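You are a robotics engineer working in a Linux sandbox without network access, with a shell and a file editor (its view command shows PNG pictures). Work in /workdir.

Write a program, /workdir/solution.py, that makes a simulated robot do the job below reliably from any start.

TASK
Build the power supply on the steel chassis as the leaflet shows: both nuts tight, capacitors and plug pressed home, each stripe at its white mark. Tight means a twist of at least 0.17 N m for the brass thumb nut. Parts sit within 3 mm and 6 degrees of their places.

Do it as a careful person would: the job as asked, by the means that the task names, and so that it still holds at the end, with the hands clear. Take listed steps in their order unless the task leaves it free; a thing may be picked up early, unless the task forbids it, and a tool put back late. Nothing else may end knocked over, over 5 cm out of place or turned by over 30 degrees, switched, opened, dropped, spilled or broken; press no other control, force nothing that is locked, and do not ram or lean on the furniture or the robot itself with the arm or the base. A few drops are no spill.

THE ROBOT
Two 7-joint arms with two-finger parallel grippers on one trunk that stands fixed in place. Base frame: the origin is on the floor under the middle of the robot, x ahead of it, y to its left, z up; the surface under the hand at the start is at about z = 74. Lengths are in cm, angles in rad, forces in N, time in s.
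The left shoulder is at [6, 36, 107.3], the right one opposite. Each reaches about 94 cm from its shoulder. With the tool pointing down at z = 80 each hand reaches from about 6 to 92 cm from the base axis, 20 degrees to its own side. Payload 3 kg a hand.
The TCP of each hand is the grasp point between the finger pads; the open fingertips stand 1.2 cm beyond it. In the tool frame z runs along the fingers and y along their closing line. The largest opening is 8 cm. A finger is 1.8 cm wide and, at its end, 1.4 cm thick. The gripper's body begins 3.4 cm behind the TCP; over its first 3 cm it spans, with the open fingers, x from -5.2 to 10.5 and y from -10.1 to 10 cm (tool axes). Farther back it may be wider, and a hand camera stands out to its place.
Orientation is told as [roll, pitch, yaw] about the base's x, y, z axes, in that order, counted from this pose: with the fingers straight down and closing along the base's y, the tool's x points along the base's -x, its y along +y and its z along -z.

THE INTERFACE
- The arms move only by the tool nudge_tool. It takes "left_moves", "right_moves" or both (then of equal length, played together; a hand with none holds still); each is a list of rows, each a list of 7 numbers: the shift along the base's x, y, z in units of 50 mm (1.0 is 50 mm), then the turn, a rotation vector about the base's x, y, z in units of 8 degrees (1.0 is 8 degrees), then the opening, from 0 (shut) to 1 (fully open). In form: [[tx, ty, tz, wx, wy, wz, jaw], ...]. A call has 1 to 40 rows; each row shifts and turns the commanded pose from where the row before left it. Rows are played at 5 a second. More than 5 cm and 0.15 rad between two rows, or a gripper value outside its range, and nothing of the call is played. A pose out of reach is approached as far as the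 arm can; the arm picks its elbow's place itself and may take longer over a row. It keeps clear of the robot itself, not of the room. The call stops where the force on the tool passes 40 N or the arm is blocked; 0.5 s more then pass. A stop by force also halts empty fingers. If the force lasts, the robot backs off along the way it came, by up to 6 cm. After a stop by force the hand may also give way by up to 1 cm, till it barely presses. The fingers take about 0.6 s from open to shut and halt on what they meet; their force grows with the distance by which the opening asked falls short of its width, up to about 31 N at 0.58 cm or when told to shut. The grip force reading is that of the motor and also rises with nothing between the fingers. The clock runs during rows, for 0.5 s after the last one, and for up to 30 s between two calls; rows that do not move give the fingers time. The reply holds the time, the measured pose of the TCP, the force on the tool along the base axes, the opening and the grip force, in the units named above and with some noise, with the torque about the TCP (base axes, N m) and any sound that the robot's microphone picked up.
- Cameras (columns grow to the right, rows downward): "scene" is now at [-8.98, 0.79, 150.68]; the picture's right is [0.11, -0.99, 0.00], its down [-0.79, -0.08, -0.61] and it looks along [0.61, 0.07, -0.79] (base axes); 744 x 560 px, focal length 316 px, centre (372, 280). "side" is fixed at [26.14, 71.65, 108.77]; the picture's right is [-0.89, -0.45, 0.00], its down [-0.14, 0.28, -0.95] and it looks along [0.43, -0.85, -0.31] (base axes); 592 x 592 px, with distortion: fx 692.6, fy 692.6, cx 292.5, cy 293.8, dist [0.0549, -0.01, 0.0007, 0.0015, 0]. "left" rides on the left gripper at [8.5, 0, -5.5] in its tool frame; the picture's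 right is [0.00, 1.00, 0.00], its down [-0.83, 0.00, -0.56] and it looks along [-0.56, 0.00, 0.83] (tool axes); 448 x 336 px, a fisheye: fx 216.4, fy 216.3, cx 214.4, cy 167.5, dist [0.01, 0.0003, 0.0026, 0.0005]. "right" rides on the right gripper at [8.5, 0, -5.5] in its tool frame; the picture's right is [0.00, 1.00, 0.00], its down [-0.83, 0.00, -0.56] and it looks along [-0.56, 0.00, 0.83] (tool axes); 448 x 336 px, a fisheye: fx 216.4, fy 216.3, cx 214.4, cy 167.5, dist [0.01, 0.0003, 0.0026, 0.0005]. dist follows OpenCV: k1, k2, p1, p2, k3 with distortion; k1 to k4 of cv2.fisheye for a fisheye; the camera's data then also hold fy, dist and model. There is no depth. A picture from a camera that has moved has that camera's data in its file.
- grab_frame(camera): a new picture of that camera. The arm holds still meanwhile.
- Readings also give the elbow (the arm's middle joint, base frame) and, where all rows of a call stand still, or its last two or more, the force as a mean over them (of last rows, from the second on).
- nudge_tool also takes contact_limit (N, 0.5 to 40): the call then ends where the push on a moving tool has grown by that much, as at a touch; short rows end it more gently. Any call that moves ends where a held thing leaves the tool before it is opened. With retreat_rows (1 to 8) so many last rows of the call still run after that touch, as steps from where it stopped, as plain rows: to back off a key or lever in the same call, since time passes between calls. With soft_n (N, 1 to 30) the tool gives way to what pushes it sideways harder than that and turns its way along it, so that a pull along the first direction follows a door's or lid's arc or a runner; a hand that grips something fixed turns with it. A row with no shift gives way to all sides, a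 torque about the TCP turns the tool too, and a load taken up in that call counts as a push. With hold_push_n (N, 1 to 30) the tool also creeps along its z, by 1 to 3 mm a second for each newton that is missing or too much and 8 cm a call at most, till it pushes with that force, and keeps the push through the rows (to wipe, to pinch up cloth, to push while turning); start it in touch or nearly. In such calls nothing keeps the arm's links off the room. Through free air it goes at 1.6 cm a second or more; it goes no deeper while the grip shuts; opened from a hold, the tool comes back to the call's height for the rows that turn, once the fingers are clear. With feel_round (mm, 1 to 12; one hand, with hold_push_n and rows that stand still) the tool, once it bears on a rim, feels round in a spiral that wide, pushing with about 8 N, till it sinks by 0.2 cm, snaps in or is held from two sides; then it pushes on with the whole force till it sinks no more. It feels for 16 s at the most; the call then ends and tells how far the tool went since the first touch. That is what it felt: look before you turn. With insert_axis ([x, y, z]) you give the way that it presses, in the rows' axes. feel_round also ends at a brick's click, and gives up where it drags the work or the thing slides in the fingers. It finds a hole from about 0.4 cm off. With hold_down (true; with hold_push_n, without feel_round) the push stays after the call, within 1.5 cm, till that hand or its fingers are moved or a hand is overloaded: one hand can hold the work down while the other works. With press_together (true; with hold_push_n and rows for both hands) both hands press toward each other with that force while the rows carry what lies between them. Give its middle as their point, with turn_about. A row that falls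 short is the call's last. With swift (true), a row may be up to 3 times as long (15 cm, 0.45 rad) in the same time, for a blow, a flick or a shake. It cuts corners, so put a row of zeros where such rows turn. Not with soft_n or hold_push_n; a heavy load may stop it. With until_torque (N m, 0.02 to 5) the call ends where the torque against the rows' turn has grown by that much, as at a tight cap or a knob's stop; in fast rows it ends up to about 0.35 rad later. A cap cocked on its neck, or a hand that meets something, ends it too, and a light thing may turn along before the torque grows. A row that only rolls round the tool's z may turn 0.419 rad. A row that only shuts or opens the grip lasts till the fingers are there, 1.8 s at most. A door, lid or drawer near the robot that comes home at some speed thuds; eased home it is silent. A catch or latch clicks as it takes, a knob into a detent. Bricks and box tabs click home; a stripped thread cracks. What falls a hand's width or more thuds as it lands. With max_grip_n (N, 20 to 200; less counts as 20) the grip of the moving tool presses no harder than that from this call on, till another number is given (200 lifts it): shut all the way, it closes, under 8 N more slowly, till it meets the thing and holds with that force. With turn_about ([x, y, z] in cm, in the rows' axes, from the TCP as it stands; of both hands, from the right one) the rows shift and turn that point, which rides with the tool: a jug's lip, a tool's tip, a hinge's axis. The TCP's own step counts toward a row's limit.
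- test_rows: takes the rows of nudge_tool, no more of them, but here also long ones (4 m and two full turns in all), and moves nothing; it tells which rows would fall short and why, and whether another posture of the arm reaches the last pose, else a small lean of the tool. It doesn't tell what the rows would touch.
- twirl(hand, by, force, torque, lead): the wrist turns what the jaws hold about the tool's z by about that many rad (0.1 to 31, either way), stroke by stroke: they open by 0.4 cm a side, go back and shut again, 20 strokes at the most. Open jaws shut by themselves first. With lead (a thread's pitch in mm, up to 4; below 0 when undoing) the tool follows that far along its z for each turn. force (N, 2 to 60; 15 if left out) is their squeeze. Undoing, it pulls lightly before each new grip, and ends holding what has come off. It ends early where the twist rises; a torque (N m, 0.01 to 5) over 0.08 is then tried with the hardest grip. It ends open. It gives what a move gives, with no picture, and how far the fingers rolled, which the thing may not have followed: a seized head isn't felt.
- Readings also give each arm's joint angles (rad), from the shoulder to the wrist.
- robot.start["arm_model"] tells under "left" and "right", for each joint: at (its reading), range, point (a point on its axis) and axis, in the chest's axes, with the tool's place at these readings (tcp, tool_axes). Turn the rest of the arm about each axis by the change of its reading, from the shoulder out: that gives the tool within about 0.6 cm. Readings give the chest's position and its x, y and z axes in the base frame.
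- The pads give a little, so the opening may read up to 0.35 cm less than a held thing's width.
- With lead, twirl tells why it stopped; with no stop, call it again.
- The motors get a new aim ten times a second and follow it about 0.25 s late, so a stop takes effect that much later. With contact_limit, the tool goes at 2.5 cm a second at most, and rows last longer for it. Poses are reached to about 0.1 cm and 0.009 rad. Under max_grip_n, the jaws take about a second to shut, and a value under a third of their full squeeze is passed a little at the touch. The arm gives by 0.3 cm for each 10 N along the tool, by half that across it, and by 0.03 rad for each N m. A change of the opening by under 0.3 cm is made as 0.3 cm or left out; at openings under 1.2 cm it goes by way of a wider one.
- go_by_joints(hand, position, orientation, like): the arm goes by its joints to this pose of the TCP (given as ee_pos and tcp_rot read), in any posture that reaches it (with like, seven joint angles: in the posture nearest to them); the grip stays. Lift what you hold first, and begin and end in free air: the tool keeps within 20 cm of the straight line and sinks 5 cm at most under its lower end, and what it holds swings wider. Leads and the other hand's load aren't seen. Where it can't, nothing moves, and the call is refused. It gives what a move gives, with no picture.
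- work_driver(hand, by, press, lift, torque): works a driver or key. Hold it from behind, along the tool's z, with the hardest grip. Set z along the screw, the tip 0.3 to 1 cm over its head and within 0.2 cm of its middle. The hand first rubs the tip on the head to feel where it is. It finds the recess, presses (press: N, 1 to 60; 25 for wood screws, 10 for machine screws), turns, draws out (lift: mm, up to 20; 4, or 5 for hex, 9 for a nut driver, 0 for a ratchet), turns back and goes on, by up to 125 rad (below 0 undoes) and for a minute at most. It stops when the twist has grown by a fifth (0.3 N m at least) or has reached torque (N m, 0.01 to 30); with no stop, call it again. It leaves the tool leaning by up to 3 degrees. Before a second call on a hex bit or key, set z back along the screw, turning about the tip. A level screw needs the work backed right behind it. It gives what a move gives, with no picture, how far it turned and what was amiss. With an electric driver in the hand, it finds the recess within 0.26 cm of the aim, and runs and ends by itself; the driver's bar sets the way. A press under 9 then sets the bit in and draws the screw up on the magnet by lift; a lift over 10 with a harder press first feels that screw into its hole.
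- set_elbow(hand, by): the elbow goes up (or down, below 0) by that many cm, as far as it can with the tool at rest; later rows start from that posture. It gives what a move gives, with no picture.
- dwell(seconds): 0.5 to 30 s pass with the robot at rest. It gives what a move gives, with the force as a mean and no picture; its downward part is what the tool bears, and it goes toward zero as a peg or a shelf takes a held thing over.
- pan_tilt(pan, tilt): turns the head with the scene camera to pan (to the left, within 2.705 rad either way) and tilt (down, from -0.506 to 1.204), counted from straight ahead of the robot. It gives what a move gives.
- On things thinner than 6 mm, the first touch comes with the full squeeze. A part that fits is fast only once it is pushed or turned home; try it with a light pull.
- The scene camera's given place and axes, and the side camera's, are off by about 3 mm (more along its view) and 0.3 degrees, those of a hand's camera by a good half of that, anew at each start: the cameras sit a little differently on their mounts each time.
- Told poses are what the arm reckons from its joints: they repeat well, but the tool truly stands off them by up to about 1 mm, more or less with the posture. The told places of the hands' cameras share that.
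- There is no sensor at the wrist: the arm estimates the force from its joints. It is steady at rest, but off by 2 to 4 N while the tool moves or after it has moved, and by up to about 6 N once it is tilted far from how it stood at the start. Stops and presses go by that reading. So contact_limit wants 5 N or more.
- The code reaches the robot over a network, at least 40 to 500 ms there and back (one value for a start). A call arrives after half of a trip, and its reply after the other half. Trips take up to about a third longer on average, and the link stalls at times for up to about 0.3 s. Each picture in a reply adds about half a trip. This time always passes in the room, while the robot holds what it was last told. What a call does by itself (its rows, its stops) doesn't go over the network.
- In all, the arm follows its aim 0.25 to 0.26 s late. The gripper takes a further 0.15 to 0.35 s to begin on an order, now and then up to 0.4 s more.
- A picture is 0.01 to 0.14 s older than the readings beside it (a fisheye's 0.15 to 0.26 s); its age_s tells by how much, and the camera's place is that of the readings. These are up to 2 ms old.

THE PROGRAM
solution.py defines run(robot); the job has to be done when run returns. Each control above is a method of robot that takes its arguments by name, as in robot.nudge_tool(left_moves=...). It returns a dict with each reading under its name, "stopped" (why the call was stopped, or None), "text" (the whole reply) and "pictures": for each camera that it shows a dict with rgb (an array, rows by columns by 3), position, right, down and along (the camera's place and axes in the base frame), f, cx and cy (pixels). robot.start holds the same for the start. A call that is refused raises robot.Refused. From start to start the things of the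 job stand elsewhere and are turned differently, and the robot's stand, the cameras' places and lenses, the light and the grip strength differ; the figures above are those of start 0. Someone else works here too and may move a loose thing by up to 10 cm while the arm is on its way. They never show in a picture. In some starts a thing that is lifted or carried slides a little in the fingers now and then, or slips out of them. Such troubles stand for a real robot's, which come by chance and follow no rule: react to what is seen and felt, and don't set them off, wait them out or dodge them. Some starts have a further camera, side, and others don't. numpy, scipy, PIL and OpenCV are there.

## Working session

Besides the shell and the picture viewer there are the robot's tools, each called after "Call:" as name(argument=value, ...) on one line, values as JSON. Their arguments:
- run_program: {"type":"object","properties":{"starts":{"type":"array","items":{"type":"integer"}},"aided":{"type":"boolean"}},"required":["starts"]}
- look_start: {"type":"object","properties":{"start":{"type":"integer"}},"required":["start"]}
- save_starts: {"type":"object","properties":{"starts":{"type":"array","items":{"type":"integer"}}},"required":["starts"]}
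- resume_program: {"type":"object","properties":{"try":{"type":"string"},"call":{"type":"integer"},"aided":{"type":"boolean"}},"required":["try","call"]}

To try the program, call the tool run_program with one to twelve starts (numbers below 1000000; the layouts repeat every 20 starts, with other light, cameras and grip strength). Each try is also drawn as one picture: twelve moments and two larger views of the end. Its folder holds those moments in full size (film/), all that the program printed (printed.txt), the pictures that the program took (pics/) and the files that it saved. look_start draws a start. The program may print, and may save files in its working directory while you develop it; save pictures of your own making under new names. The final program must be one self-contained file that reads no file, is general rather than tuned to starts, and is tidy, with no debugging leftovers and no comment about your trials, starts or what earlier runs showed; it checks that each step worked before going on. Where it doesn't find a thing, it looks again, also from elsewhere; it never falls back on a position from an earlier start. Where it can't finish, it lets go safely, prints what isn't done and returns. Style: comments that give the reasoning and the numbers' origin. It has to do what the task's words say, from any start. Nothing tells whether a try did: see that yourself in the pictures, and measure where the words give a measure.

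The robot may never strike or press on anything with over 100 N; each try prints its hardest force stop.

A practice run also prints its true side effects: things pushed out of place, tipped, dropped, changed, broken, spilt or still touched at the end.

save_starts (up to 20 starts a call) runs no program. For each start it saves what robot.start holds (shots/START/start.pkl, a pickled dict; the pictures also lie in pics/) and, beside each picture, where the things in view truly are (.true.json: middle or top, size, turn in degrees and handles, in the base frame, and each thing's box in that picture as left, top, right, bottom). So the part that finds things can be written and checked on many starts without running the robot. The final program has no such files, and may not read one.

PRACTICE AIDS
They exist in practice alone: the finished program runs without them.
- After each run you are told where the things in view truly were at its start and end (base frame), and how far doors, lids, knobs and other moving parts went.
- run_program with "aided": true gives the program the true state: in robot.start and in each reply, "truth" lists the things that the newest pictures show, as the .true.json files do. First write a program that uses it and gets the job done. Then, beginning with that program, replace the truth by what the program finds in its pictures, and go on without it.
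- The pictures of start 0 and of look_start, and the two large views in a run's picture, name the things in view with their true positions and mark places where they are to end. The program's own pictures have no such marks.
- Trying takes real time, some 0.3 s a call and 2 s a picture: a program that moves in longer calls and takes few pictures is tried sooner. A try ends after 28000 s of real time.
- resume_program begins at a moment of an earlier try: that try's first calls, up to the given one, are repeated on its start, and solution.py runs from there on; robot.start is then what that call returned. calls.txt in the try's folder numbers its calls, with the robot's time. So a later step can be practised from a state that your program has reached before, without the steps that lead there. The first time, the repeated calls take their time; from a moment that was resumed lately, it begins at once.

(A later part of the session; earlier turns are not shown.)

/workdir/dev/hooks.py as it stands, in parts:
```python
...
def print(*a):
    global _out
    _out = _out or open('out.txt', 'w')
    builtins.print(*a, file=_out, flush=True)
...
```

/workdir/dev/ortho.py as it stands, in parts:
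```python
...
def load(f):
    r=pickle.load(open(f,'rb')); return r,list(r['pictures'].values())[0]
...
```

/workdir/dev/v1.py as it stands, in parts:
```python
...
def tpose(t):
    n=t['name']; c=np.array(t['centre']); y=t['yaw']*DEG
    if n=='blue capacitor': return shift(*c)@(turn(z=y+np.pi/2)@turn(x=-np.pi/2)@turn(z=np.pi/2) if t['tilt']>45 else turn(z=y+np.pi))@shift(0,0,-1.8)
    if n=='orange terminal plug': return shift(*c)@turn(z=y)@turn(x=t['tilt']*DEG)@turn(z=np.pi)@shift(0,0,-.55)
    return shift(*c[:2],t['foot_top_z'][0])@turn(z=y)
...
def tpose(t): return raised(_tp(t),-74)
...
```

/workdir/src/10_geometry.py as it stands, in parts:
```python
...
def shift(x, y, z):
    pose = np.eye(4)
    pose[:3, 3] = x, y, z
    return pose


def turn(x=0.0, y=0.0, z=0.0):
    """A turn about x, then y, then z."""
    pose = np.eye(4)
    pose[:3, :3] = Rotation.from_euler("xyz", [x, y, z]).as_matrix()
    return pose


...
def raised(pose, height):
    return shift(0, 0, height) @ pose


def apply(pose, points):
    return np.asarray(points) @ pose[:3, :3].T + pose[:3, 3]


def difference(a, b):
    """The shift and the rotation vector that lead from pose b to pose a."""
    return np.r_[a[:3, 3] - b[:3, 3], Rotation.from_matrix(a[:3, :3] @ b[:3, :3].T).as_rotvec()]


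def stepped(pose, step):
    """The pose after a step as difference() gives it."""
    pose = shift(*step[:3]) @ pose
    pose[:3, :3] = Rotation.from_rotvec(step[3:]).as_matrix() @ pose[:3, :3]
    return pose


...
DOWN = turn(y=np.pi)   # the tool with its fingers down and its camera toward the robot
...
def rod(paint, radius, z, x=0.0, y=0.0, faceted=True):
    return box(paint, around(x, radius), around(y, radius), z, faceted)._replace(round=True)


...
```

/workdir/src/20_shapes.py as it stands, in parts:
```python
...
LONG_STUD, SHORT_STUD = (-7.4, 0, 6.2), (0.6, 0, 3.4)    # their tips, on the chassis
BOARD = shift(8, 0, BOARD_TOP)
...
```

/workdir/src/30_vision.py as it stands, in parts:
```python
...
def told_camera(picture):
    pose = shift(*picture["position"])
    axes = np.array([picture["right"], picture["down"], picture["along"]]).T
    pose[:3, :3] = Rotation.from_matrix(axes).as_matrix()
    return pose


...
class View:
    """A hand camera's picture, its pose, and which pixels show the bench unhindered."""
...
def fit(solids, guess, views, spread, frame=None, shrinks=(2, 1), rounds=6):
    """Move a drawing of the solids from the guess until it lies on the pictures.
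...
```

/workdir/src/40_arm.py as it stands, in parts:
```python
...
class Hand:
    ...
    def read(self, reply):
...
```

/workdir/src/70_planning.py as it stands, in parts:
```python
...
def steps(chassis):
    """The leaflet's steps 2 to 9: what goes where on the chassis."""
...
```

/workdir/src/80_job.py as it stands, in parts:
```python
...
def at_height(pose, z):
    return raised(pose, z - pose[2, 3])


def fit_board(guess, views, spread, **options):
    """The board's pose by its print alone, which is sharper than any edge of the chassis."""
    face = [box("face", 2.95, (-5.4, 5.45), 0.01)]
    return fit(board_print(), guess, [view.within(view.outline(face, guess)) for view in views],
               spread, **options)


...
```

```bash
cd /workdir && cat src/80_job.py; cat dev/mk.sh dev/tr.py dev/hooks.py dev/v1.py
```

```text
# ---------------------------------------------------------------------------- the job

def at_height(pose, z):
    return raised(pose, z - pose[2, 3])


def fit_board(guess, views, spread, **options):
    """The board's pose by its print alone, which is sharper than any edge of the chassis."""
    face = [box("face", 2.95, (-5.4, 5.45), 0.01)]
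    return fit(board_print(), guess, [view.within(view.outline(face, guess)) for view in views],
               spread, **options)


class Job:
    def __init__(self, robot):
        self.robot, self.bench = robot, Bench()
        self.hands = self.left, self.right = Hand(robot, "left"), Hand(robot, "right")

    # ---- getting about

    def travel(self, hand, target, part=None, held=None):
        """Up, across and down, as low as is clear; with a part, if one is held."""
        for other in self.hands:
            if other is not hand:
                self.park(other)
        hand.parked = False
        hand.raise_elbow()
        self.cross(hand, target, part, held)

    def cross(self, hand, target, part=None, held=None):
        room = Room(self.bench, but=part, margin=1.2)
        load = apply(held, part.kind.points) if part else None
        way = hand.chain.line(at_height(hand.pose, 0), at_height(target, 0), 1, 0.1)
        height = max(room.lack(way, hand.opening, hand.jaw, load).max(), hand.pose[2, 3], target[2, 3])
        up, over = at_height(hand.pose, height), at_height(target, height)
        hand.reach(up, up, over, over, target, stride=2.5 if part else 3.5)

    def park(self, hand):
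        if not hand.parked:
            self.cross(hand, placed(DOWN, [31, 60 if hand is self.left else -60, 25]))
            hand.parked = True

    def clear_above(self, hand, pose):
        """The pose, raised as far as it takes to be well clear."""
        return raised(pose, max(Room(self.bench, margin=1.2).lack(pose, hand.jaw, hand.jaw)[0], 0))

    # ---- looking

    def overlook(self, x, y, z=20):
        """A picture from high up, by the hand of that side."""
        hand = self.left if y > 2 else self.right
        hand.jaw = FULL_OPENING
        self.travel(hand, self.clear_above(hand, placed(DOWN, [x, y, z])))
        return hand.look()

    def survey(self):
        """Map the bench and find every part. From 20 cm up a picture shows 25 cm each way well."""
        views = [self.overlook(x, y) for x, y in ((55, -28), (55, -7), (37, -7), (37, -28),
                                                  (37, 32), (37, 12), (55, 32), (55, 12))]
        foot = self.bench.map_surroundings(views)
        if foot[0, 3] > 68:
            views += [self.overlook(foot[0, 3] - 5, y) for y in (20, 3)]
        self.bench.search(views)
        self.find_lost()

    def find_lost(self):
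        """Look again, first where the things were last seen, then all over, from new places."""
        places = [(*np.clip(thing.last_seen[:2, 3], [34, -36], [68, 40]), 16)
                  for thing in self.bench.lost() if thing.last_seen is not None]
        rounds = [[(x + dx, y + dy, z) for dx, dy in ((2, -8), (-3, 0), (2, 8))] for x, y, z in places]
        rounds += [[(x, y, 16) for x in (35, 50, 65)] for y in (-32, -16, 0, 18, 36)]
        views = []
        for places in rounds:
            if self.bench.lost():
                views += [self.overlook(*place) for place in places]
                self.bench.search(views, fallen=True)
        if self.bench.lost():
            raise Setback(f"the {self.bench.lost()[0].kind.name} was not found")

    def calibrate(self, hand):
        """Find how the camera sits on the hand, and the table's height, by views of the board."""
        chassis = self.bench.chassis
        board, shots = chassis.pose @ BOARD, []
        hand.jaw = FULL_OPENING
        for yaw, lean in (110, 0), (45, 15), (45, -25), (-10, 0), (-100, 0):
            yaw = hand.chain.middle_yaw(board) + yaw * DEG * (1 if hand is self.left else -1)
            pose = self.clear_above(hand, placed(attitude(yaw, lean * DEG), apply(board, [0, 0, 7.5])))
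            if strain(hand, Room(self.bench), [pose]) < np.inf:
                self.travel(hand, pose)
                view = hand.look()
                self.measure(chassis, [view], rise=0.5)
                shots.append((view, fit_board(chassis.pose @ BOARD, [view], [1, 1, 1, 0.02, 0.02, 0.05], rounds=10)))

        def misses(steps):
            mount, place = stepped(hand.mount, steps[:6]), stepped(board, steps[6:])
            # The told mount is good to about 3 mm and 0.2 degrees, and the board is level.
            rows = [steps[:3] / 0.3, steps[3:6] / 0.003, steps[9:11] / 0.001]
            for view, found in shots:
                doubt = inv(found.information + 1e-3 * np.eye(6)) + np.diag([0.02] * 3 + [0.001] * 3) ** 2
                miss = difference(view.tool @ mount @ inv(view.camera) @ found.pose, place)
                rows.append(np.linalg.cholesky(inv(doubt)).T @ miss)
            return np.concatenate(rows)

        solution = least_squares(misses, np.zeros(12), loss="soft_l1", f_scale=2)
        trace("cal", hand.side, solution.x, solution.cost, [round(f.share, 2) for _, f in shots])
        hand.mount = stepped(hand.mount, solution.x[:6])
        pose = stepped(board, solution.x[6:] * [1, 1, 1, 0, 0, 1]) @ inv(BOARD)
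        hand.table += pose[2, 3]
        hand.read(hand.reply)
        hand.calibrated = True
        self.bench.note(chassis, at_height(pose, 0))

    def measure(self, thing, views, rise=0.05):
        """Bring the pose of a thing up to date. If it is not there, it counts as lost."""
        kind, guess = thing.kind, self.bench.grounded(thing)
        views = [self.bench.unhindered(view, thing, guess) for view in views]
        if thing in (self.bench.chassis, self.bench.block):
            # Often only a part of these is in view, so their outline alone has to tell.
            spread, best = [1, 1, rise, 0, 0, 0.1], None
            for x, y in product((0, -1, 1), repeat=2):
                if not best or best.share < 0.25:
                    found = fit(kind.solids, shift(x, y, 0) @ guess, views, spread, shrinks=(8, 4))
                    best = found if not best or found.gain > best.gain else best
            found = fit(kind.solids, at_height(best.pose, 0), views, spread, shrinks=(2,))
            there = found.share > 0.18
            trace("base", thing, found.pose, best.share, found.share, difference(found.pose, thing.pose))
        else:
            found = sighting(kind, guess, views, rise=rise, shrinks=(4, 2, 1))
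            if found.score < 0.8:
                found = max(found, identify(kind, [guess], views) or found, key=lambda seen: seen.score)
            there = found.score > CONVINCING
            trace("part", thing, found.pose, found.overlap, found.share, found.score, difference(found.pose, guess))
        self.bench.note(thing, found.pose if there else None)
        if not there:
            raise Setback(f"the {kind.name} is not where it was")
        return found.pose

    # ---- picking up

    def pick(self, part, move):
        """Grip the part as planned. Gives its pose in the tool's axes."""
        hand, grip, planned = move.hand, move.grip, part.pose
        hold = inv(planned) @ move.pick
        hand.jaw = min(grip.width + 2 * move.gap, FULL_OPENING)
        self.travel(hand, raised(move.pick, 7))
        views = [hand.look()]
        pose = self.measure(part, views)
        change = difference(pose, planned)
        if norm(change[:2]) > 0.8 or norm(change[3:]) > 0.15:
            raise Setback(f"the {part.kind.name} has moved")
        hand.reach(raised(pose @ hold, 2.5), stride=0.5, contact_limit=10)
        views.append(hand.look())
        pose = self.measure(part, views, rise=0.08)
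        hand.reach(raised(pose @ hold, 0.5), stride=0.4, contact_limit=10)
        hand.settle(pose @ hold, 0.07)
        if hand.lower((pose @ hold)[2, 3]) > 0.3:
            raise Setback(f"the fingers do not get down by the {part.kind.name}")
        hand.set_jaws(0)
        trace("shut", hand)
        if not grip.width * (0.7 if grip.makeshift else 1) - 0.5 < hand.opening < grip.width + 0.2:
            self.bench.note(part, None)
            raise Setback(f"the fingers missed the {part.kind.name}")
        held = inv(hand.pose) @ pose
        held = shift(0, -apply(held, np.mean([grip.low, grip.high], 0))[1], 0) @ held
        view = hand.look()
        found = sighting(part.kind, hand.pose @ held, [view], play=0.1, rise=0.02)
        trace("held", part, found.pose, found.overlap, found.share, difference(inv(hand.pose) @ found.pose, held))
        held = inv(hand.pose) @ found.pose
        self.check_hold(hand, part, held, view)
        hand.move(raised(hand.pose, 1.5), stride=0.4)
        return held

    def check_hold(self, hand, part, held, view):
        found = fit(part.kind.solids, hand.pose @ held, [view], [0.2, 0.02, 0.3, 0.01, 0.1, 0.03],
                    frame=hand.pose, shrinks=(4, 2, 1))
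        change = difference(inv(hand.pose) @ found.pose, held)
        trace("hold", part, found.pose, hand.opening, found.share, change)
        if hand.opening < 0.5:
            self.bench.note(part, hand.pose @ held)
            self.bench.note(part, None)
            raise Setback(f"the {part.kind.name} slipped out")
        return inv(hand.pose) @ found.pose if norm(change[:3]) > 0.25 or norm(change[3:]) > 0.08 else held

    # ---- putting down

    def aim(self, hand, part, held, seat, goal):
        """Bring the part to just above where it meets its seat. Gives the tool's pose at the seat."""
        relative = inv(seat.base.pose) @ goal if seat.base else None
        self.travel(hand, raised(goal @ inv(held), seat.entry + 4), part, held)
        views = []
        for above in 1.2, 0.3:
            views.append(hand.look())
            held = self.check_hold(hand, part, held, views[-1])
            part.pose = hand.pose @ held
            if seat.base:
                views[-1].hide(part.kind.solids, part.pose)
                base = self.measure(seat.base, views)
                if seat.way == "press":
                    clear = [self.bench.unhindered(view, seat.base, base) for view in views]
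                    found = fit_board(base @ BOARD, clear, [0.1, 0.1, 0.03, 0, 0, 0.005])
                    trace("print", found.share, difference(found.pose, base @ BOARD))
                    base = found.pose @ inv(BOARD)
                goal = base @ relative
            hand.reach(raised(goal @ inv(held), seat.entry + above), stride=0.4, contact_limit=10)
        hand.settle(goal @ inv(held), 0.035 if seat.base else 0.3)
        trace("aimed", hand, inv(hand.pose[:3, :3]) @ difference(hand.pose, goal @ inv(held))[:3])
        return goal @ inv(held)

    def lay(self, hand, seated, entry):
        hand.lower(seated[2, 3] - 0.4)

    def stand(self, hand, seated, entry):
        if hand.lower(seated[2, 3] - 0.1) > 0.45:
            hand.feel(3, 6)
            trace("felt", hand, inv(hand.pose[:3, :3]) @ difference(hand.pose, seated)[:3])

    def thread(self, hand, seated, entry):
        tip = seated[2, 3] + entry
        if hand.lower(tip - 0.45) > 0.22:
            hand.feel(3, 8)
            trace("felt", hand, inv(hand.pose[:3, :3]) @ difference(hand.pose, seated)[:3])
        hand.lower(seated[2, 3] + 0.05, stride=0.25)

    def screw(self, hand, seated, entry):
        tip = seated[2, 3] + entry
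        hand.lower(tip - 0.5)
        trace("nut on", hand, hand.pose[2, 3] - tip)
        hand.feel(2, 8)
        trace("felt", hand, hand.pose[2, 3] - tip, inv(hand.pose[:3, :3]) @ difference(hand.pose, seated)[:3])
        for _ in range(4):
            stopped = hand.read(self.robot.twirl(hand=hand.side, by=31, torque=0.25, lead=0.8))
            hand.jaw = hand.opening
            trace("twirl", hand, hand.pose[2, 3] - tip, hand.joints)
            hand.look()
            if stopped:
                break

    def press(self, hand, seated, entry):
        hand.lower(seated[2, 3] + 0.2)
        trace("pins on", hand, hand.pose[2, 3] - seated[2, 3])
        hand.feel(2, 28)
        trace("felt", hand, inv(hand.pose[:3, :3]) @ difference(hand.pose, seated)[:3])

    def carry(self, part, move, seat):
        hand = move.hand
        trace("move", part, move, seat)
        held = self.pick(part, move)
        seated = self.aim(hand, part, held, seat, move.goal)
        getattr(self, seat.way)(hand, seated, seat.entry)
        trace("down", hand, inv(hand.pose[:3, :3]) @ difference(hand.pose, seated)[:3])
        hand.set_jaws(max(hand.jaw, hand.opening + 2 * RELEASE_GAP + 0.2))
        goal = shift(*difference(hand.pose, seated)[:2], 0) @ seated @ inv(held)
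        self.bench.note(part, at_height(goal, move.goal[2, 3]))
        hand.reach(raised(hand.pose, 2), stride=0.5)
        hand.reach(raised(hand.pose, 4))
        views = [hand.look()]
        if seat.base:
            self.measure(seat.base, views)
        self.measure(part, views)

    def advance(self, part, seat):
        """One move that brings the part nearer to its seat."""
        self.find_lost()
        part.pose = self.bench.grounded(part)
        plan = Planner(self.bench, self.hands, part, seat).next_move(part.pose)
        if not plan:
            raise Setback(f"there is no room to grip the {part.kind.name}")
        if not plan[0].hand.calibrated:
            return self.calibrate(plan[0].hand)
        self.carry(part, *plan)

    def let_go(self):
        for hand in self.hands:
            if not hand.parked:
                hand.set_jaws(hand.opening + 2 * RELEASE_GAP)
                hand.move(raised(hand.pose, 4), stride=1)

    def work_on(self, part, seat, done):
        setbacks = 0
        for _ in range(8):
            if part.pose is not None and done():
                return True
            try:
                self.advance(part, seat)
            except Setback as setback:
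                print(f"Trying again: {setback}.")
                self.let_go()
                setbacks += 1
                if setbacks > 2:
                    break
        return False

    def is_seated(self, part, seat):
        miss = inv(seat.base.pose @ seat.pose) @ part.pose
        askew = abs(wrap(heading(miss), part.kind.period)) if part.kind.period else 0
        return norm(miss[:3, 3]) < 0.3 and askew < 5 * DEG and tilt(miss) < 5 * DEG

    def build(self):
        self.survey()
        todo = steps(self.bench.chassis)
        for number, (kind, seat) in enumerate(todo):
            if number == 8:
                for part in sorted(self.bench.things, key=lambda thing: thing.pose[0, 3]):
                    if part.kind in (CAPACITOR, PLUG):
                        self.work_on(part, seat, lambda: tilt(part.pose) < 0.3)
            part = next(thing for thing in self.bench.of_kind(kind) if thing.seat is None)
            if skip(number): continue
            if self.work_on(part, seat, lambda: self.is_seated(part, seat)):
                part.seat = seat.pose
            else:
                print("Not done:", kind.name)
                return
        for hand in self.hands:
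            self.park(hand)


def run(robot):
    Job(robot).build()
#!/bin/bash
# mk.sh "SKIP tuple" : development build
cd /workdir; (cat src/*.py dev/hooks.py dev/tr.py; echo "SKIP = ${1:-()}"; [ -n "$2" ] && cat $2) > solution.py; python3 -c "exec(open('solution.py').read())"
# ---- dev trace
KN = {'steel chassis': CHASSIS, 'capacitor block': BLOCK, 'rubber disc': RUBBER_DISC, 'steel disc': STEEL_DISC, 'ring transformer': TRANSFORMER, 'finned heat sink': SINK, 'square rectifier': RECTIFIER, 'brass thumb nut': NUT, 'blue capacitor': CAPACITOR, 'orange terminal plug': PLUG}
def fmt(a):
    if isinstance(a, Hand): return f'{a.side[0]} p{fmt(a.pose[:3, 3])} F{a.force} w{a.opening}'
    if isinstance(a, np.ndarray) and a.ndim == 1: return '[' + ' '.join(f'{x:.2f}'.replace('0.', '.', 1 if abs(x) < 1 else 0) for x in a) + ']'
    if isinstance(a, (float, np.floating)): return f'{a:.2f}'
    return str(a)
def vs(kind, pose):
    c = apply(pose, np.mean(bounds(kind.solids), 0) if kind is not CHASSIS else [0, 0, 3.1]) + [0, 0, 74]
    T = [t for t in getattr(SPY, 'fresh', []) if KN.get(t['name']) is kind]
    if not T: return fmt(c - [0, 0, 74])
    t = min(T, key=lambda t: norm(t['centre'] - c)); return fmt(c - [0, 0, 74]) + ' err' + fmt(c - t['centre']) + f' y{t["yaw"]:.0f} t{t["tilt"]}'
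def trace(tag, *a):
    if tag == 'search':
        f = sorted(filter(None, a[1]), key=lambda s: -s.score)
        a = [a[0].kind.name, *([vs(f[0].kind, f[0].pose), 'tilt', round(tilt(f[0].pose) / DEG), np.array([s.score for s in f[:4]])] if f else [])]
    elif tag == 'move':
        p, m, s = a; pl = m.goal @ inv(p.pose) @ m.pick
        a = ['=====', p.kind.name, m.hand.side, s.way, 'grip', p.kind.grips.index(m.grip), 'gap', m.gap, 'bite', bite(m.grip, inv(m.pick) @ p.pose), 'cost', m.cost, m.hand.chain.coordinates(m.pick), m.hand.chain.coordinates(pl)]
    elif a and isinstance(a[0], Thing): a = [a[0].kind.name[:6], vs(a[0].kind, a[1]), *a[2:]]
    print(f'#{SPY.n}', tag, *map(fmt, a))
def skip(n): return n in SKIP
_run = run
def run(robot):
    global SPY
    SPY = Spy(robot)
    try: _run(SPY)
    except BaseException:
        import traceback; print(traceback.format_exc()); raise
    finally: SPY.save(); print('END', SPY.n, SPY.pics, SPY.last['time'], time.process_time())

# ---- dev hooks
import pickle, time, builtins
_out = None
def print(*a):
    global _out
    _out = _out or open('out.txt', 'w')
    builtins.print(*a, file=_out, flush=True)
np.set_printoptions(precision=3, suppress=True, linewidth=220)
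PLAIN = ('stops so far', 'stopped', 'time', 'left_', 'right_', 'chest', 'head pan', 'left joints allow', 'right joints allow')
class Spy:
    def __init__(s, robot):
        s._r = robot; s.start = robot.start; s.Refused = robot.Refused; s.n = 0; s.truth = {}; s.log = []; s.last = robot.start; s.pics = 0
        s.note(robot.start); s.log.append(('start', {}, robot.start))
    def note(s, r):
        for t in r.get('truth', []) or []:
            s.truth.setdefault(t['name'], [])
            s.truth[t['name']] = [u for u in s.truth[t['name']] if norm(np.subtract(u['centre'], t['centre'])) > 1] + [t]
        if 'truth' in r: s.fresh = r['truth']
    def __getattr__(s, name):
        f = getattr(s._r, name)
        def call(**k):
            r = f(**k); s.n += 1; s.note(r); s.log.append((name, k, r))
            if 'left_ee_pos' in r: s.last = r
            if name == 'grab_frame': s.pics += 1
            extra = [l for l in r['text'].split('\n') if l.strip() and not l.startswith(PLAIN)]
            if (extra or r['stopped']) and name not in ('grab_frame',): print(f'   [{s.n} {name} t={r.get("time")}]', (r['stopped'] or '')[:100], '|', ' / '.join(extra)[:420])
            return r
        return call
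    def save(s): pickle.dump(s.log, open('log.pk', 'wb'))
def show(h, tag=''):
    print(f'{tag:14s} #{h.robot.n} t={h.reply["time"]} {h.side[0]} p', h.pose[:3, 3].round(2), 'F', h.force, 'M', h.reply[h.side + '_moment'], 'w', h.opening, 'g', h.reply[h.side + '_grasp_force'])
import sys,glob,time,pickle,os,json
os.environ['OMP_NUM_THREADS']='1'; os.environ['OPENBLAS_NUM_THREADS']='1'
sys.path.insert(0,'/workdir/dev')
from ortho import load,truth,tile
for f in sorted(glob.glob('/workdir/src/*.py')): exec(compile(open(f).read(),f,'exec'))
np.set_printoptions(precision=3,suppress=True,linewidth=200)
s=open('/workdir/dev/vis0.py').read(); exec(s[s.index('a=np.arctan2'):])
def tpose(t):
    n=t['name']; c=np.array(t['centre']); y=t['yaw']*DEG
    if n=='blue capacitor': return shift(*c)@(turn(z=y+np.pi/2)@turn(x=-np.pi/2)@turn(z=np.pi/2) if t['tilt']>45 else turn(z=y+np.pi))@shift(0,0,-1.8)
    if n=='orange terminal plug': return shift(*c)@turn(z=y)@turn(x=t['tilt']*DEG)@turn(z=np.pi)@shift(0,0,-.55)
    return shift(*c[:2],t['foot_top_z'][0])@turn(z=y)
SOL={'steel chassis':chassis_solids(),'rubber disc':disc_solids(2.6),'steel disc':disc_solids(2.4),'ring transformer':transformer_solids(),'finned heat sink':sink_solids(),'square rectifier':rectifier_solids(),'brass thumb nut':nut_solids(),'blue capacitor':capacitor_solids(),'orange terminal plug':plug_solids(),'capacitor block':block_solids()}
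KN={'steel chassis':CHASSIS,'capacitor block':BLOCK,'rubber disc':RUBBER_DISC,'steel disc':STEEL_DISC,'ring transformer':TRANSFORMER,'finned heat sink':SINK,'square rectifier':RECTIFIER,'brass thumb nut':NUT,'blue capacitor':CAPACITOR,'orange terminal plug':PLUG}
PAL={'grey':(190,190,190),'mat':(120,110,60),'green':(0,200,0),'blue':(255,0,0),'orange':(0,90,255),'brass':(0,255,255),'wood':(120,160,220),'dark':(0,0,0)}
def classes(v):
    im=np.zeros((336,448,3),np.uint8)
    for n,c in PAL.items(): im[v.colours[n]]=c
    im[~v.clear]=(90,0,90); return im[::-1,::-1].copy()
def pic(v): return v.rgb[::-1,::-1,::-1].astype(np.uint8).copy()
def trace(*a): pass
_tp=tpose
def tpose(t): return raised(_tp(t),-74)
def oldview(f):
    r,p=load(f); return r,View(p,raised(toolof(r),-74),inv(toolof(r))@told_camera(p),r['width'])
def err(K,pose,T):
    n=[k for k,v in KN.items() if v is K][0]
    tt=min((t for t in T if t['name']==n),key=lambda t:apart(tpose(t),pose),default=None)
    if tt is None: return 99,0
    d=difference(pose,tpose(tt))
    return norm(apply(pose,K.middle)-apply(tpose(tt),K.middle)), (abs(wrap(d[5],K.period)) if K.period and tilt(pose)<.1 else np.arccos(np.clip(pose[:3,2]@tpose(tt)[:3,2],-1,1)))/DEG
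def hmap(b,h=None):
    h=b.heights() if h is None else h
    im=cv2.applyColorMap(np.clip(np.sqrt(np.maximum(h,0))*60,0,255).astype(np.uint8),cv2.COLORMAP_JET); im[(h<=0)]=(60,60,60); im[(h<=0)&b.mat]=(120,110,60); return im[::-1,::-1].copy()
```

```bash
cd /workdir && ls runs | tail -20; cat dev/lg.py dev/lp.py; cut -c1-220 runs/012_start21/out.txt | grep -v "out of reach" | head -90
```

```text
005_start0
005_start12
005_start15
005_start4
005_start6
005_start9
006_start10
007_start12
008_start16
008_start3
008_start5
008_start6
009_start1
009_start16
010_start14
010_start2
011_start14
012_start21
012_start22
012_start28
import sys,pickle,numpy as np
np.set_printoptions(precision=3,suppress=True,linewidth=220)
L=pickle.load(open(sys.argv[1]+'/log.pk','rb')); a,b=map(int,sys.argv[2:4])
prev=L[0][2]
for i,(n,k,r) in enumerate(L):
    if 'left_ee_pos' not in r: 
        if a<=i<=b: print(i,n)
        continue
    if a<=i<=b and i:
        s=k.get('hand') or ('left' if 'left_moves' in k else 'right'); rows=np.array(k.get(s+'_moves',[[0]*7]))
        d=np.subtract(r[s+'_ee_pos'],prev[s+'_ee_pos'])
        print(i,n[:5],s[0],len(rows),'t',r['time'],'cmd',(rows[:,:3].sum(0)*5).round(2),(rows[:,3:6].sum(0)*.1396).round(3),'got',d.round(2),np.subtract(r[s+'_tcp_rot'],prev[s+'_tcp_rot']),*(('q',np.round(r[s+'_joint angles'],2)) if 'q' in sys.argv else ('p',r[s+'_ee_pos'],'F',r[s+'_wrist_force'],'w',r[s+'_width'])),'STOP' if r['stopped'] else '',{x:y for x,y in k.items() if 'moves' not in x} or '')
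    prev=r
# lp.py RUN call... : montage of the pictures of these calls
import sys,pickle,cv2,numpy as np,argparse
a=argparse.ArgumentParser(); a.add_argument('run'); a.add_argument('n',nargs='+'); a.add_argument('-c',type=int,default=3); a.add_argument('-s',type=float,default=1); a.add_argument('-b',default='')
a=a.parse_args()
L=pickle.load(open(a.run+'/log.pk','rb')); ims=[]; ns=[]
for n in a.n:
    if ':' in n: ns+=list(range(*map(int,n.split(':'))))
    else: ns.append(int(n))
for i in ns:
    if i>=len(L): break
    for k,p in (L[i][2].get('pictures') or {}).items():
        im=p['rgb'][::-1,::-1,::-1] if k in('left','right') else p['rgb'][...,::-1]
        if a.b:
            x0,y0,x1,y1=map(int,a.b.split(',')); im=im[y0:y1,x0:x1]
        im=cv2.resize(im,None,fx=a.s,fy=a.s,interpolation=cv2.INTER_CUBIC if a.s>=1 else cv2.INTER_AREA)
        cv2.putText(im,f'{i}{k[0]}',(3,14),0,0.45,(0,255,255),1); ims.append(im)
h=max(i.shape[0] for i in ims); w=max(i.shape[1] for i in ims); c=min(a.c,len(ims)); n=-(-len(ims)//c)
M=np.zeros((n*h,c*w,3),np.uint8)
for k,i in enumerate(ims): M[k//c*h:k//c*h+i.shape[0],k%c*w:k%c*w+i.shape[1]]=i
cv2.imwrite('/workdir/tmp/m.png',M)
#32 search chassis [58.60 -3.34 3.09] err[-.10 -.04 -.01] y-99 t0 tilt 0 [1.06]
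#32 search transformer [41.04 16.33 1.42] err[-.16 .03 -.08] y-178 t0 tilt 0 [.88]
#32 search capacitor [53.63 -34.24 1.19] err[.33 -.04 -.31] y-135 t90 tilt 90 [.91 .77 .23]
#32 search capacitor [60.13 -24.17 3.03] err[.13 .03 -.17] y86 t0 tilt 0 [.77 .23]
#32 search plug [47.96 -25.16 .49] err[.26 .04 -.21] y173 t90 tilt 90 [1.05]
#32 search rubber disc [56.89 19.90 2.38] err[-.21 .00 .08] y81 t0 tilt 0 [1.11 .99 .31 .21]
#32 search rubber disc [49.97 21.05 2.38] err[-.23 .05 .08] y81 t0 tilt 0 [.91 .31 .21 .13]
#32 search steel disc [63.77 18.78 2.38] err[-.23 -.02 .08] y81 t0 tilt 0 [1.16 .33 .22 .14]
#32 search wooden block [60.05 -24.15 .45] tilt 0 [.96]
#32 search heat sink [41.71 -8.84 .84] err[.21 -.04 -.16] y-37 t0 tilt 0 [.84 .18 -.02 -.06]
#32 search thumb nut [38.84 -21.29 1.03] err[.24 .01 -.17] y95 t0 tilt 0 [.86 .79]
#32 search thumb nut [40.33 -27.76 .99] err[.23 .04 -.21] y-154 t0 tilt 0 [.80]
#32 search rectifier [43.45 -16.37 .68] err[.25 .03 -.22] y-65 t0 tilt 0 [.73 .46 .36 .17]
#34 base chassi [58.23 -3.38 3.36] err[-.47 -.08 .26] y-99 t0 0.45 0.37 [-.37 -.04 .27 -.00 .00 .00]
#36 base chassi [58.54 -3.16 3.25] err[-.16 .14 .15] y-99 t0 0.59 0.51 [.32 .22 -.11 -.00 .00 -.00]
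#40 base chassi [58.28 -2.88 3.28] err[-.42 .42 .18] y-99 t0 0.40 0.41 [-.26 .28 .03 -.00 .00 -.01]
#42 base chassi [58.76 -3.05 3.14] err[.06 .25 .04] y-99 t0 0.59 0.50 [.48 -.17 -.14 -.00 .00 .00]
#45 base chassi [59.18 -3.26 3.38] err[.48 .04 .28] y-99 t0 0.53 0.33 [.42 -.21 .24 -.00 -.00 -.00]
#45 cal left [-.20 -.01 -.00 -.00 -.00 .00 .05 .06 .08 -.00 .00 -.01] 5.95 [np.float64(0.88), np.float64(0.81), np.float64(0.84), np.float64(0.85), np.float64(0.85)]
#45 move ===== rubber disc left thread grip 0 gap 0.80 bite 0.69 cost 2.81 [56.89 19.90 3.03 -1.05 -.00 .00] [59.90 4.01 2.40 -1.47 .00 .00]
#48 part rubber [57.06 19.96 2.37] err[-.04 .06 .07] y81 t0 0.94 0.63 0.99 [.17 .05 -.01 -.00 -.00 -.00]
#50 part rubber [57.08 19.94 2.36] err[-.02 .04 .06] y81 t0 0.94 0.69 1.08 [.02 -.01 -.02 .00 .00 -.00]
#53 shut l p[57.06 19.87 3.09] F[-0.2 -0.5  1.1] w5.0
#54 held rubber [57.08 19.87 2.36] err[-.02 -.03 -.04] y81 t0 0.95 0.72 [-.06 .02 .00 -.00 -.00 -.00]
#54 hold rubber [56.86 20.29 2.48] err[-.24 .39 .08] y81 t0 5.00 0.28 [.46 .02 -.13 .00 -.06 .02]
#57 hold rubber [59.91 4.02 10.34] err[.01 -.08 -.06] y56 t0 5.00 0.78 [-.06 -.00 .02 .00 -.00 .01]
#57 base chassi [58.72 -3.07 3.07] err[.02 .23 -.03] y-99 t0 0.61 0.59 [.01 .22 -.03 -.00 -.00 -.00]
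#59 hold rubber [59.96 4.25 7.70] err[-.04 .05 .20] y56 t0 5.00 0.49 [.04 -.02 -.15 .01 -.03 .01]
#59 base chassi [58.73 -2.95 3.10] err[.03 .35 -.00] y-99 t0 0.58 0.47 [.01 .12 .02 -.00 -.00 .00]
#60 aimed l p[59.87 4.35 7.33] F[ 0.1  0.  -3.2] w5.0 [-.02 -.03 -4.85]
   [61 nudge_tool t=126.4] stopped in row 5 (left hand): the force on the tool changed by as much as was asked; the commanded p | 
   [62 nudge_tool t=127.7] stopped in row 4 (left hand): the force on the tool changed by as much as was asked; the commanded p | 
   [63 nudge_tool t=135.3] stopped in row 5 (left hand): it sank and bears again, or is held from two sides; the commanded pose | the left tool went since the first touch: [-0.18, -0.43, -1.09]
#63 felt l p[59.72 3.92 6.04] F[-0.1  0.5 -1. ] w4.95 [-.44 -.21 -3.56]
   [64 nudge_tool t=136.4] stopped in row 3 (left hand): the force on the tool changed by as much as was asked; the commanded p | 
#64 down l p[59.72 3.93 6.04] F[-0.1  0.8 -1.6] w4.95 [-.43 -.20 -3.56]
#68 base chassi [58.63 -3.14 3.11] err[.03 .16 .01] y-99 t0 0.40 0.48 [-.10 -.19 .02 -.00 .00 .00]
#68 part rubber [59.86 3.99 1.69] err[-.04 -.01 -.01] y52 t0 0.93 0.91 1.42 [.14 .08 -.03 .00 .00 -.00]
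#68 move ===== transformer left thread grip 0 gap 0.80 bite 0.90 cost 2.28 [41.04 16.33 1.60 -1.57 -.00 .00] [59.81 4.16 3.51 -1.47 -.00 -.00]
#70 part transf [41.18 16.42 1.48] err[-.02 .12 -.02] y-178 t0 0.75 0.53 1.25 [.14 .09 -.02 -.00 -.00 -.00]
#72 part transf [41.19 16.46 1.57] err[-.01 .16 .07] y-178 t0 0.77 0.54 1.29 [.01 .04 .07 .00 -.00 -.00]
#75 shut l p[41.23 16.47 1.69] F[ 1.  -0.9 -2.2] w5.8
#76 held transf [41.24 16.45 1.55] err[.04 .05 .05] y-178 t0 0.75 0.43 [-.01 .00 .03 -.00 -.00 .00]
#76 hold transf [41.24 16.44 1.54] err[.04 .04 .04] y-178 t0 5.80 0.43 [-.02 .00 .01 -.00 -.00 -.01]
#79 hold transf [59.83 4.11 11.71] err[.03 .11 .01] y-172 t0 5.80 0.47 [-.07 -.01 .02 .00 -.01 .02]
#79 base chassi [58.68 -3.10 3.08] err[.08 .20 -.02] y-99 t0 0.44 0.47 [.04 .05 -.04 -.00 .00 .00]
#81 hold transf [59.83 4.22 8.88] err[.03 .02 .08] y-172 t0 5.80 0.42 [-.06 -.01 .02 .00 -.01 .00]
#81 base chassi [58.66 -3.05 3.08] err[.06 .25 -.02] y-99 t0 0.52 0.47 [-.02 .05 .00 -.00 -.00 -.00]
#83 aimed l p[59.83 4.30 8.10] F[-0.9 -1.1 -5.7] w5.8 [.01 .01 -4.58]
   [84 nudge_tool t=173.1] stopped in row 5 (left hand): the force on the tool changed by as much as was asked; the commanded p | 
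#86 down l p[59.85 4.25 3.58] F[-2.1  0.3 -1.3] w5.8 [-.03 .03 -.05]
#90 base chassi [58.68 -2.97 3.14] err[-.02 .23 .04] y-99 t0 0.54 0.54 [.02 .08 .06 -.00 .00 -.00]
#90 part transf [59.85 4.23 3.46] err[-.05 .13 .06] y-172 t0 0.74 0.61 1.42 [-.01 -.04 .03 .00 .00 .00]
#90 move ===== rubber disc left thread grip 0 gap 0.80 bite 0.74 cost 2.59 [49.97 21.05 2.98 -1.31 -.00 .00] [59.86 4.34 5.69 -1.47 -.00 -.00]
#92 part rubber [50.21 21.05 2.37] err[.01 .05 .07] y81 t0 0.94 0.66 1.03 [.24 -.00 -.01 -.00 .00 -.00]
#94 part rubber [50.21 21.04 2.34] err[.01 .04 .04] y81 t0 0.95 0.68 1.08 [.00 -.00 -.03 -.00 .00 -.00]
#97 shut l p[50.20 21.08 3.05] F[-1.   0.7 -1.1] w5.05
#98 held rubber [50.22 21.05 2.35] err[.02 .05 -.05] y81 t1 0.95 0.71 [.01 .01 -.01 -.00 -.00 -.00]
#98 hold rubber [50.06 21.68 2.55] err[-.14 .68 .15] y81 t1 5.05 0.47 [.63 .01 -.20 -.00 -.07 .03]
#101 hold rubber [59.89 4.34 10.33] err[-.01 -.06 -.07] y72 t1 5.05 0.70 [-.06 -.01 .04 -.01 -.01 -.01]
#101 base chassi [58.72 -2.95 3.10] err[.02 .25 -.00] y-99 t0 0.53 0.51 [.04 .02 -.04 -.00 .00 .00]
#103 hold rubber [59.92 4.15 7.36] err[.02 -.25 -.24] y72 t1 5.05 0.40 [-.24 -.02 .27 .00 -.11 -.00]
#103 base chassi [58.71 -2.85 3.11] err[.01 .35 .01] y-99 t0 0.52 0.39 [-.00 .10 .01 -.00 .00 -.00]
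#105 aimed l p[59.86 4.62 7.66] F[ 0.   0.6 -1.3] w5.05 [.17 -.01 -1.61]
   [106 nudge_tool t=210.9] stopped in row 6 (left hand): the force on the tool changed by as much as was asked; the commanded p | 
   [108 nudge_tool t=221.5] stopped in row 5 (left hand): it sank and bears again, or is held from two sides; the commanded pose | the left tool went since the first touch: [0.13, 0.5, -0.87]
#108 felt l p[60.05 5.10 6.26] F[ 0.6 -0.6 -2.6] w4.75 [.50 .20 -.17]
#109 down l p[60.05 5.10 6.25] F[-1.   0.5  1.8] w4.75 [.50 .20 -.16]
#113 base chassi [58.68 -3.07 3.11] err[-.02 .13 .01] y-99 t0 0.57 0.58 [-.04 -.22 .01 -.00 .00 -.00]
#113 part rubber [60.09 5.69 5.57] err[-.01 -.01 -.03] y76 t30 0.94 0.51 0.79 [.03 .49 .44 -.00 .00 2.71]
#113 move ===== rubber disc left thread grip 0 gap 0.80 bite 0.41 cost 4.09 [60.12 5.75 6.25 -.86 -.00 -.00] [59.84 4.22 5.99 -1.47 .05 .09]
#115 part rubber [59.78 5.62 5.67] err[-.32 -.08 .07] y76 t30 0.84 0.29 0.40 [-.29 -.07 .35 -.00 .00 1.18]
Trying again: the rubber disc is not where it was.
#130 search rubber disc [61.28 4.59 2.36] err[1.38 .49 .66] y51 t0 tilt 0 [.60 .28 .25 .23]
Trying again: there is no room to grip the rubber disc.
Trying again: there is no room to grip the rubber disc.
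Not done: rubber disc
END 134 37 301.9 79.665242931
```

View /workdir/start0/pics/000_scene.png

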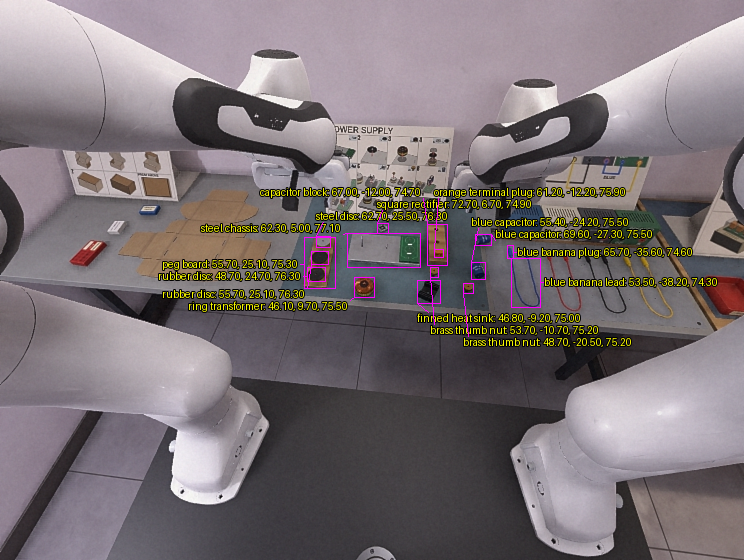

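```bash
cd /workdir && python3 dev/lp.py runs/012_start21 54 57 59 68 79 81 90 101 103 -c 3
```

```text
(no output)
```

View /workdir/tmp/m.png

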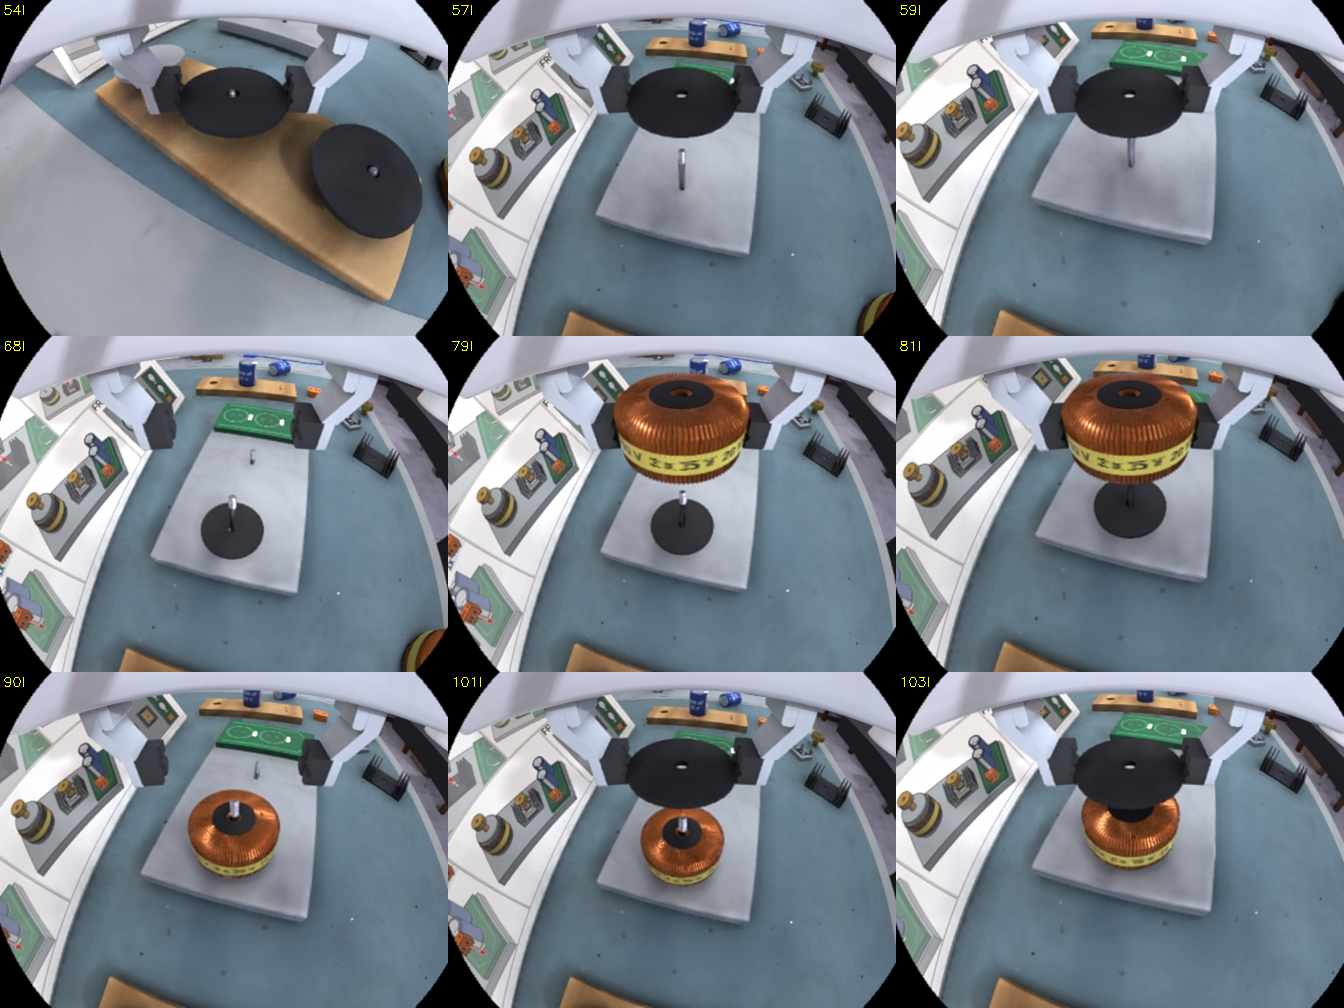

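```bash
cd /workdir && cat > dev/rl.py <<'EOF'
# offline: views from a run's log
exec(open('/workdir/dev/v1.py').read())
import re
class Run:
    def __init__(s,d):
        s.L=pickle.load(open(d+'/log.pk','rb')); s.d=d
        st=s.L[0][2]; s.mount={}; s.table={'left':74,'right':74}
        for side in ('left','right'):
            s.mount[side]=inv(s.tool(st,side,0))@told_camera(st['pictures'][side])
        if os.path.exists(d+'/cal.pk'):
            for side,(m,t) in pickle.load(open(d+'/cal.pk','rb')).items(): s.mount[side]=m; s.table[side]=t
    def tool(s,r,side,table): return raised(shift(*r[side+'_ee_pos']),-table)@turn(*r[side+'_tcp_rot'])@DOWN
    def reading(s,i):
        while 'left_ee_pos' not in s.L[i][2]: i-=1
        return s.L[i][2]
    def side(s,i): return s.L[i][1]['camera']
    def view(s,i):
        side=s.side(i); r=s.reading(i-1)
        return View(s.L[i][2]['pictures'][side],s.tool(r,side,s.table[side]),s.mount[side],r[side+'_width'])
    def truth(s,i,name):
        while not any(t['name']==name for t in s.L[i][2].get('truth',[]) or []): i-=1
        return [tpose(t) for t in s.L[i][2]['truth'] if t['name']==name]
    def pics(s): return [i for i,l in enumerate(s.L) if l[0]=='grab_frame']
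EOF
cat > tmp/b1.py <<'EOF'
exec(open('/workdir/dev/rl.py').read())
for st in (21,22,28):
    R=Run(f'runs/012_start{st}'); txt=open(R.d+'/out.txt').read()
    cal={}
    for m in re.finditer(r'#(\d+) cal (\w+)',txt):
        n=int(m[1]); side=m[2]; ids=[int(x) for x in re.findall(r'#(\d+) base',txt) if n-14<int(x)<=n and R.side(int(x))==side]
        shots=[]; board=R.truth(n,'steel chassis')[0]@BOARD
        for i in ids:
            v=R.view(i); shots.append((v,fit_board(board,[v],[1,1,1,.02,.02,.05],rounds=10)))
        M=R.mount[side]
        def misses(steps):
            mount, place = stepped(M, steps[:6]), stepped(board, steps[6:])
            rows = [steps[:3] / 0.3, steps[3:6] / 0.003, steps[9:11] / 0.001]
            for view, found in shots:
                doubt = inv(found.information + 1e-3 * np.eye(6)) + np.diag([0.02] * 3 + [0.001] * 3) ** 2
                miss = difference(view.tool @ mount @ inv(view.camera) @ found.pose, place)
                rows.append(np.linalg.cholesky(inv(doubt)).T @ miss)
            return np.concatenate(rows)
        s=least_squares(misses,np.zeros(12),loss='soft_l1',f_scale=2)
        R.mount[side]=stepped(M,s.x[:6]); B=stepped(board,s.x[6:]*[1,1,1,0,0,1]); R.table[side]+=B[2,3]-2.4; B=at_height(B,2.4)
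        cal[side]=(R.mount[side],R.table[side])
        print(st,side,s.x,np.sqrt(np.diag(inv(s.jac.T@s.jac)))[:9])
        for i in ids:
            v=R.view(i); f=fit_board(B,[v],[.3,.3,.05,0,0,.03])
            C=f.pose@inv(BOARD); d=inv(B@inv(BOARD))@C
            out=[]
            for stud in (LONG_STUD,SHORT_STUD):
                P=B@inv(BOARD)@shift(stud[0],0,0)
                g=fit([rod('s',.24,(1.6,stud[2]),faceted=False)],P,[v],[.15,.15,.02,0,0,0],frame=P,shrinks=(1,))
                out+=[(inv(P)@g.pose)[:2,3],round(g.share,2)]
            print('  ',i,round(f.share,2),'board',(inv(B)@f.pose)[:3,3],'at stud',apply(d,[-7.4,0,0])[:2]-[-7.4,0],*out)
    pickle.dump(cal,open(R.d+'/cal.pk','wb'))
EOF
python3 tmp/b1.py
```

```text
21 left [-0.204 -0.017 -0.006 -0.001 -0.001  0.003 -0.012  0.015  0.065 -0.     0.001 -0.004] [0.025 0.035 0.052 0.002 0.002 0.003 0.011 0.011 0.047]
   34 0.89 board [ 0.     0.001 -0.011] at stud [0.    0.003] [ 0.061 -0.018] 0.76 [0.04  0.053] 0.28
   36 0.81 board [-0.008  0.017 -0.012] at stud [-0.008  0.031] [0.002 0.036] 0.6 [-0.026  0.026] 0.32
   40 0.84 board [ 0.015 -0.003 -0.002] at stud [ 0.015 -0.025] [0. 0.] 0.0 [ 0.04  -0.021] 0.36
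   42 0.84 board [-0.01  -0.004  0.02 ] at stud [-0.01  -0.042] [0. 0.] 0.0 [-0.221 -0.133] 0.21
   45 0.84 board [ 0.    -0.001  0.001] at stud [0.    0.037] [-0.02   0.004] 0.74 [0.016 0.035] 0.75
22 left [ 0.355  0.106 -0.361 -0.003 -0.004  0.     0.029  0.033  0.047 -0.     0.001  0.001] [0.026 0.035 0.054 0.002 0.002 0.003 0.011 0.011 0.046]
   27 0.86 board [ 0.009 -0.012  0.01 ] at stud [0.009 0.007] [-0.024  0.   ] 0.62 [ 0.041 -0.003] 0.31
   29 0.84 board [ 0.002 -0.    -0.023] at stud [ 0.002 -0.009] [ 0.065 -0.01 ] 0.6 [ 0.077 -0.013] 0.28
   32 0.8 board [-0.     0.014 -0.006] at stud [-0.    -0.029] [0. 0.] 0.0 [ 0.015 -0.033] 0.32
   34 0.83 board [0.008 0.002 0.008] at stud [ 0.008 -0.019] [0. 0.] 0.0 [-0.232 -0.01 ] -0.03
   38 0.83 board [-0.011  0.002  0.002] at stud [-0.011  0.028] [-0.003  0.024] 0.67 [0.004 0.025] 0.68
28 left [-0.237 -0.184  0.09  -0.002 -0.001  0.     0.072  0.014  0.014 -0.    -0.    -0.008] [0.024 0.034 0.049 0.002 0.002 0.003 0.011 0.011 0.046]
   25 0.81 board [-0.021  0.003 -0.012] at stud [-0.021  0.012] [0.048 0.014] 0.69 [-0.005  0.023] 0.52
   27 0.76 board [ 0.009  0.003 -0.001] at stud [ 0.009 -0.003] [0.05  0.027] 0.58 [0.022 0.021] 0.53
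   29 0.8 board [0.005 0.003 0.002] at stud [0.005 0.026] [-0.043  0.015] 0.64 [-0.015  0.005] 0.49
   34 0.77 board [-0.001 -0.018  0.032] at stud [-0.001 -0.018] [-0.051 -0.014] 0.67 [0.001 0.009] 0.74
   38 0.81 board [ 0.011  0.015 -0.001] at stud [0.011 0.018] [ 0.062 -0.034] 0.65 [ 0.045 -0.04 ] 0.67
```

```bash
cd /workdir && grep -h -i "twirl" runs/0{06,07,08,09,10,11}*/{out,printed}.txt 2>/dev/null | cut -c1-520 | sort | uniq | head -14; python3 - <<'EOF'
import pickle,glob
for f in glob.glob('/workdir/runs/01[01]*/log.pk'):
    for n,k,r in pickle.load(open(f,'rb')):
        if n=='twirl' and r['stopped']: print(f,k,r['text'][:900], [x for x in r.keys() if not x.startswith(('left_','right_'))]); break
EOF
```

```text
   [115 twirl t=218.2]  | fingers rolled: 18.675 / strokes: 7
   [117 twirl t=279.6]  | fingers rolled: 15.708 / strokes: 6
   [119 twirl t=340.6]  | fingers rolled: 15.708 / strokes: 6
   [121 twirl t=401.9]  | fingers rolled: 15.708 / strokes: 6
   [155 twirl t=340.5] None | fingers rolled: 19.373 / strokes: 7
   [157 twirl t=402.3] None | fingers rolled: 15.708 / strokes: 6
   [159 twirl t=428.6] the twist at the wrist rose to the torque asked for | fingers rolled: 2.618 / strokes: 3 / stopped: the twist at the wrist rose to the torque asked for
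   [160 twirl t=257.0] the grip shut on nothing | stops so far: 6, the hardest at 115 N / fingers rolled: 2.967 / strokes: 2 / stopped: the grip shut on nothing
   [161 twirl t=501.2] None | fingers rolled: 16.581 / strokes: 6
   [163 twirl t=282.3] the grip shut on nothing | stops so far: 1, the hardest at 53 N / fingers rolled: 10.193 / strokes: 5 / stopped: the grip shut on nothing
twirl          #115 t=218.2 r p [51.93  4.37 79.2 ] lag [0. 0. 0. 0. 0. 0.] F [ 1.1  1.7 -1.2] M [-0.31, 0.14, -0.19] w 3.58 g 0.0
twirl          #117 t=279.6 r p [51.92  4.04 79.19] lag [0. 0. 0. 0. 0. 0.] F [-1.1  3.6 -0.7] M [-0.53, 0.01, -0.12] w 3.58 g 0.1
twirl          #119 t=340.6 r p [51.76  3.87 79.3 ] lag [0. 0. 0. 0. 0. 0.] F [ 0.8  3.5 -0.3] M [-0.48, 0.18, -0.22] w 3.58 g 0.2
twirl          #121 t=401.9 r p [51.66  3.67 79.45] lag [0. 0. 0. 0. 0. 0.] F [-0.6  4.1  0.7] M [-0.55, 0.12, 0.01] w 3.58 g 0.2
```

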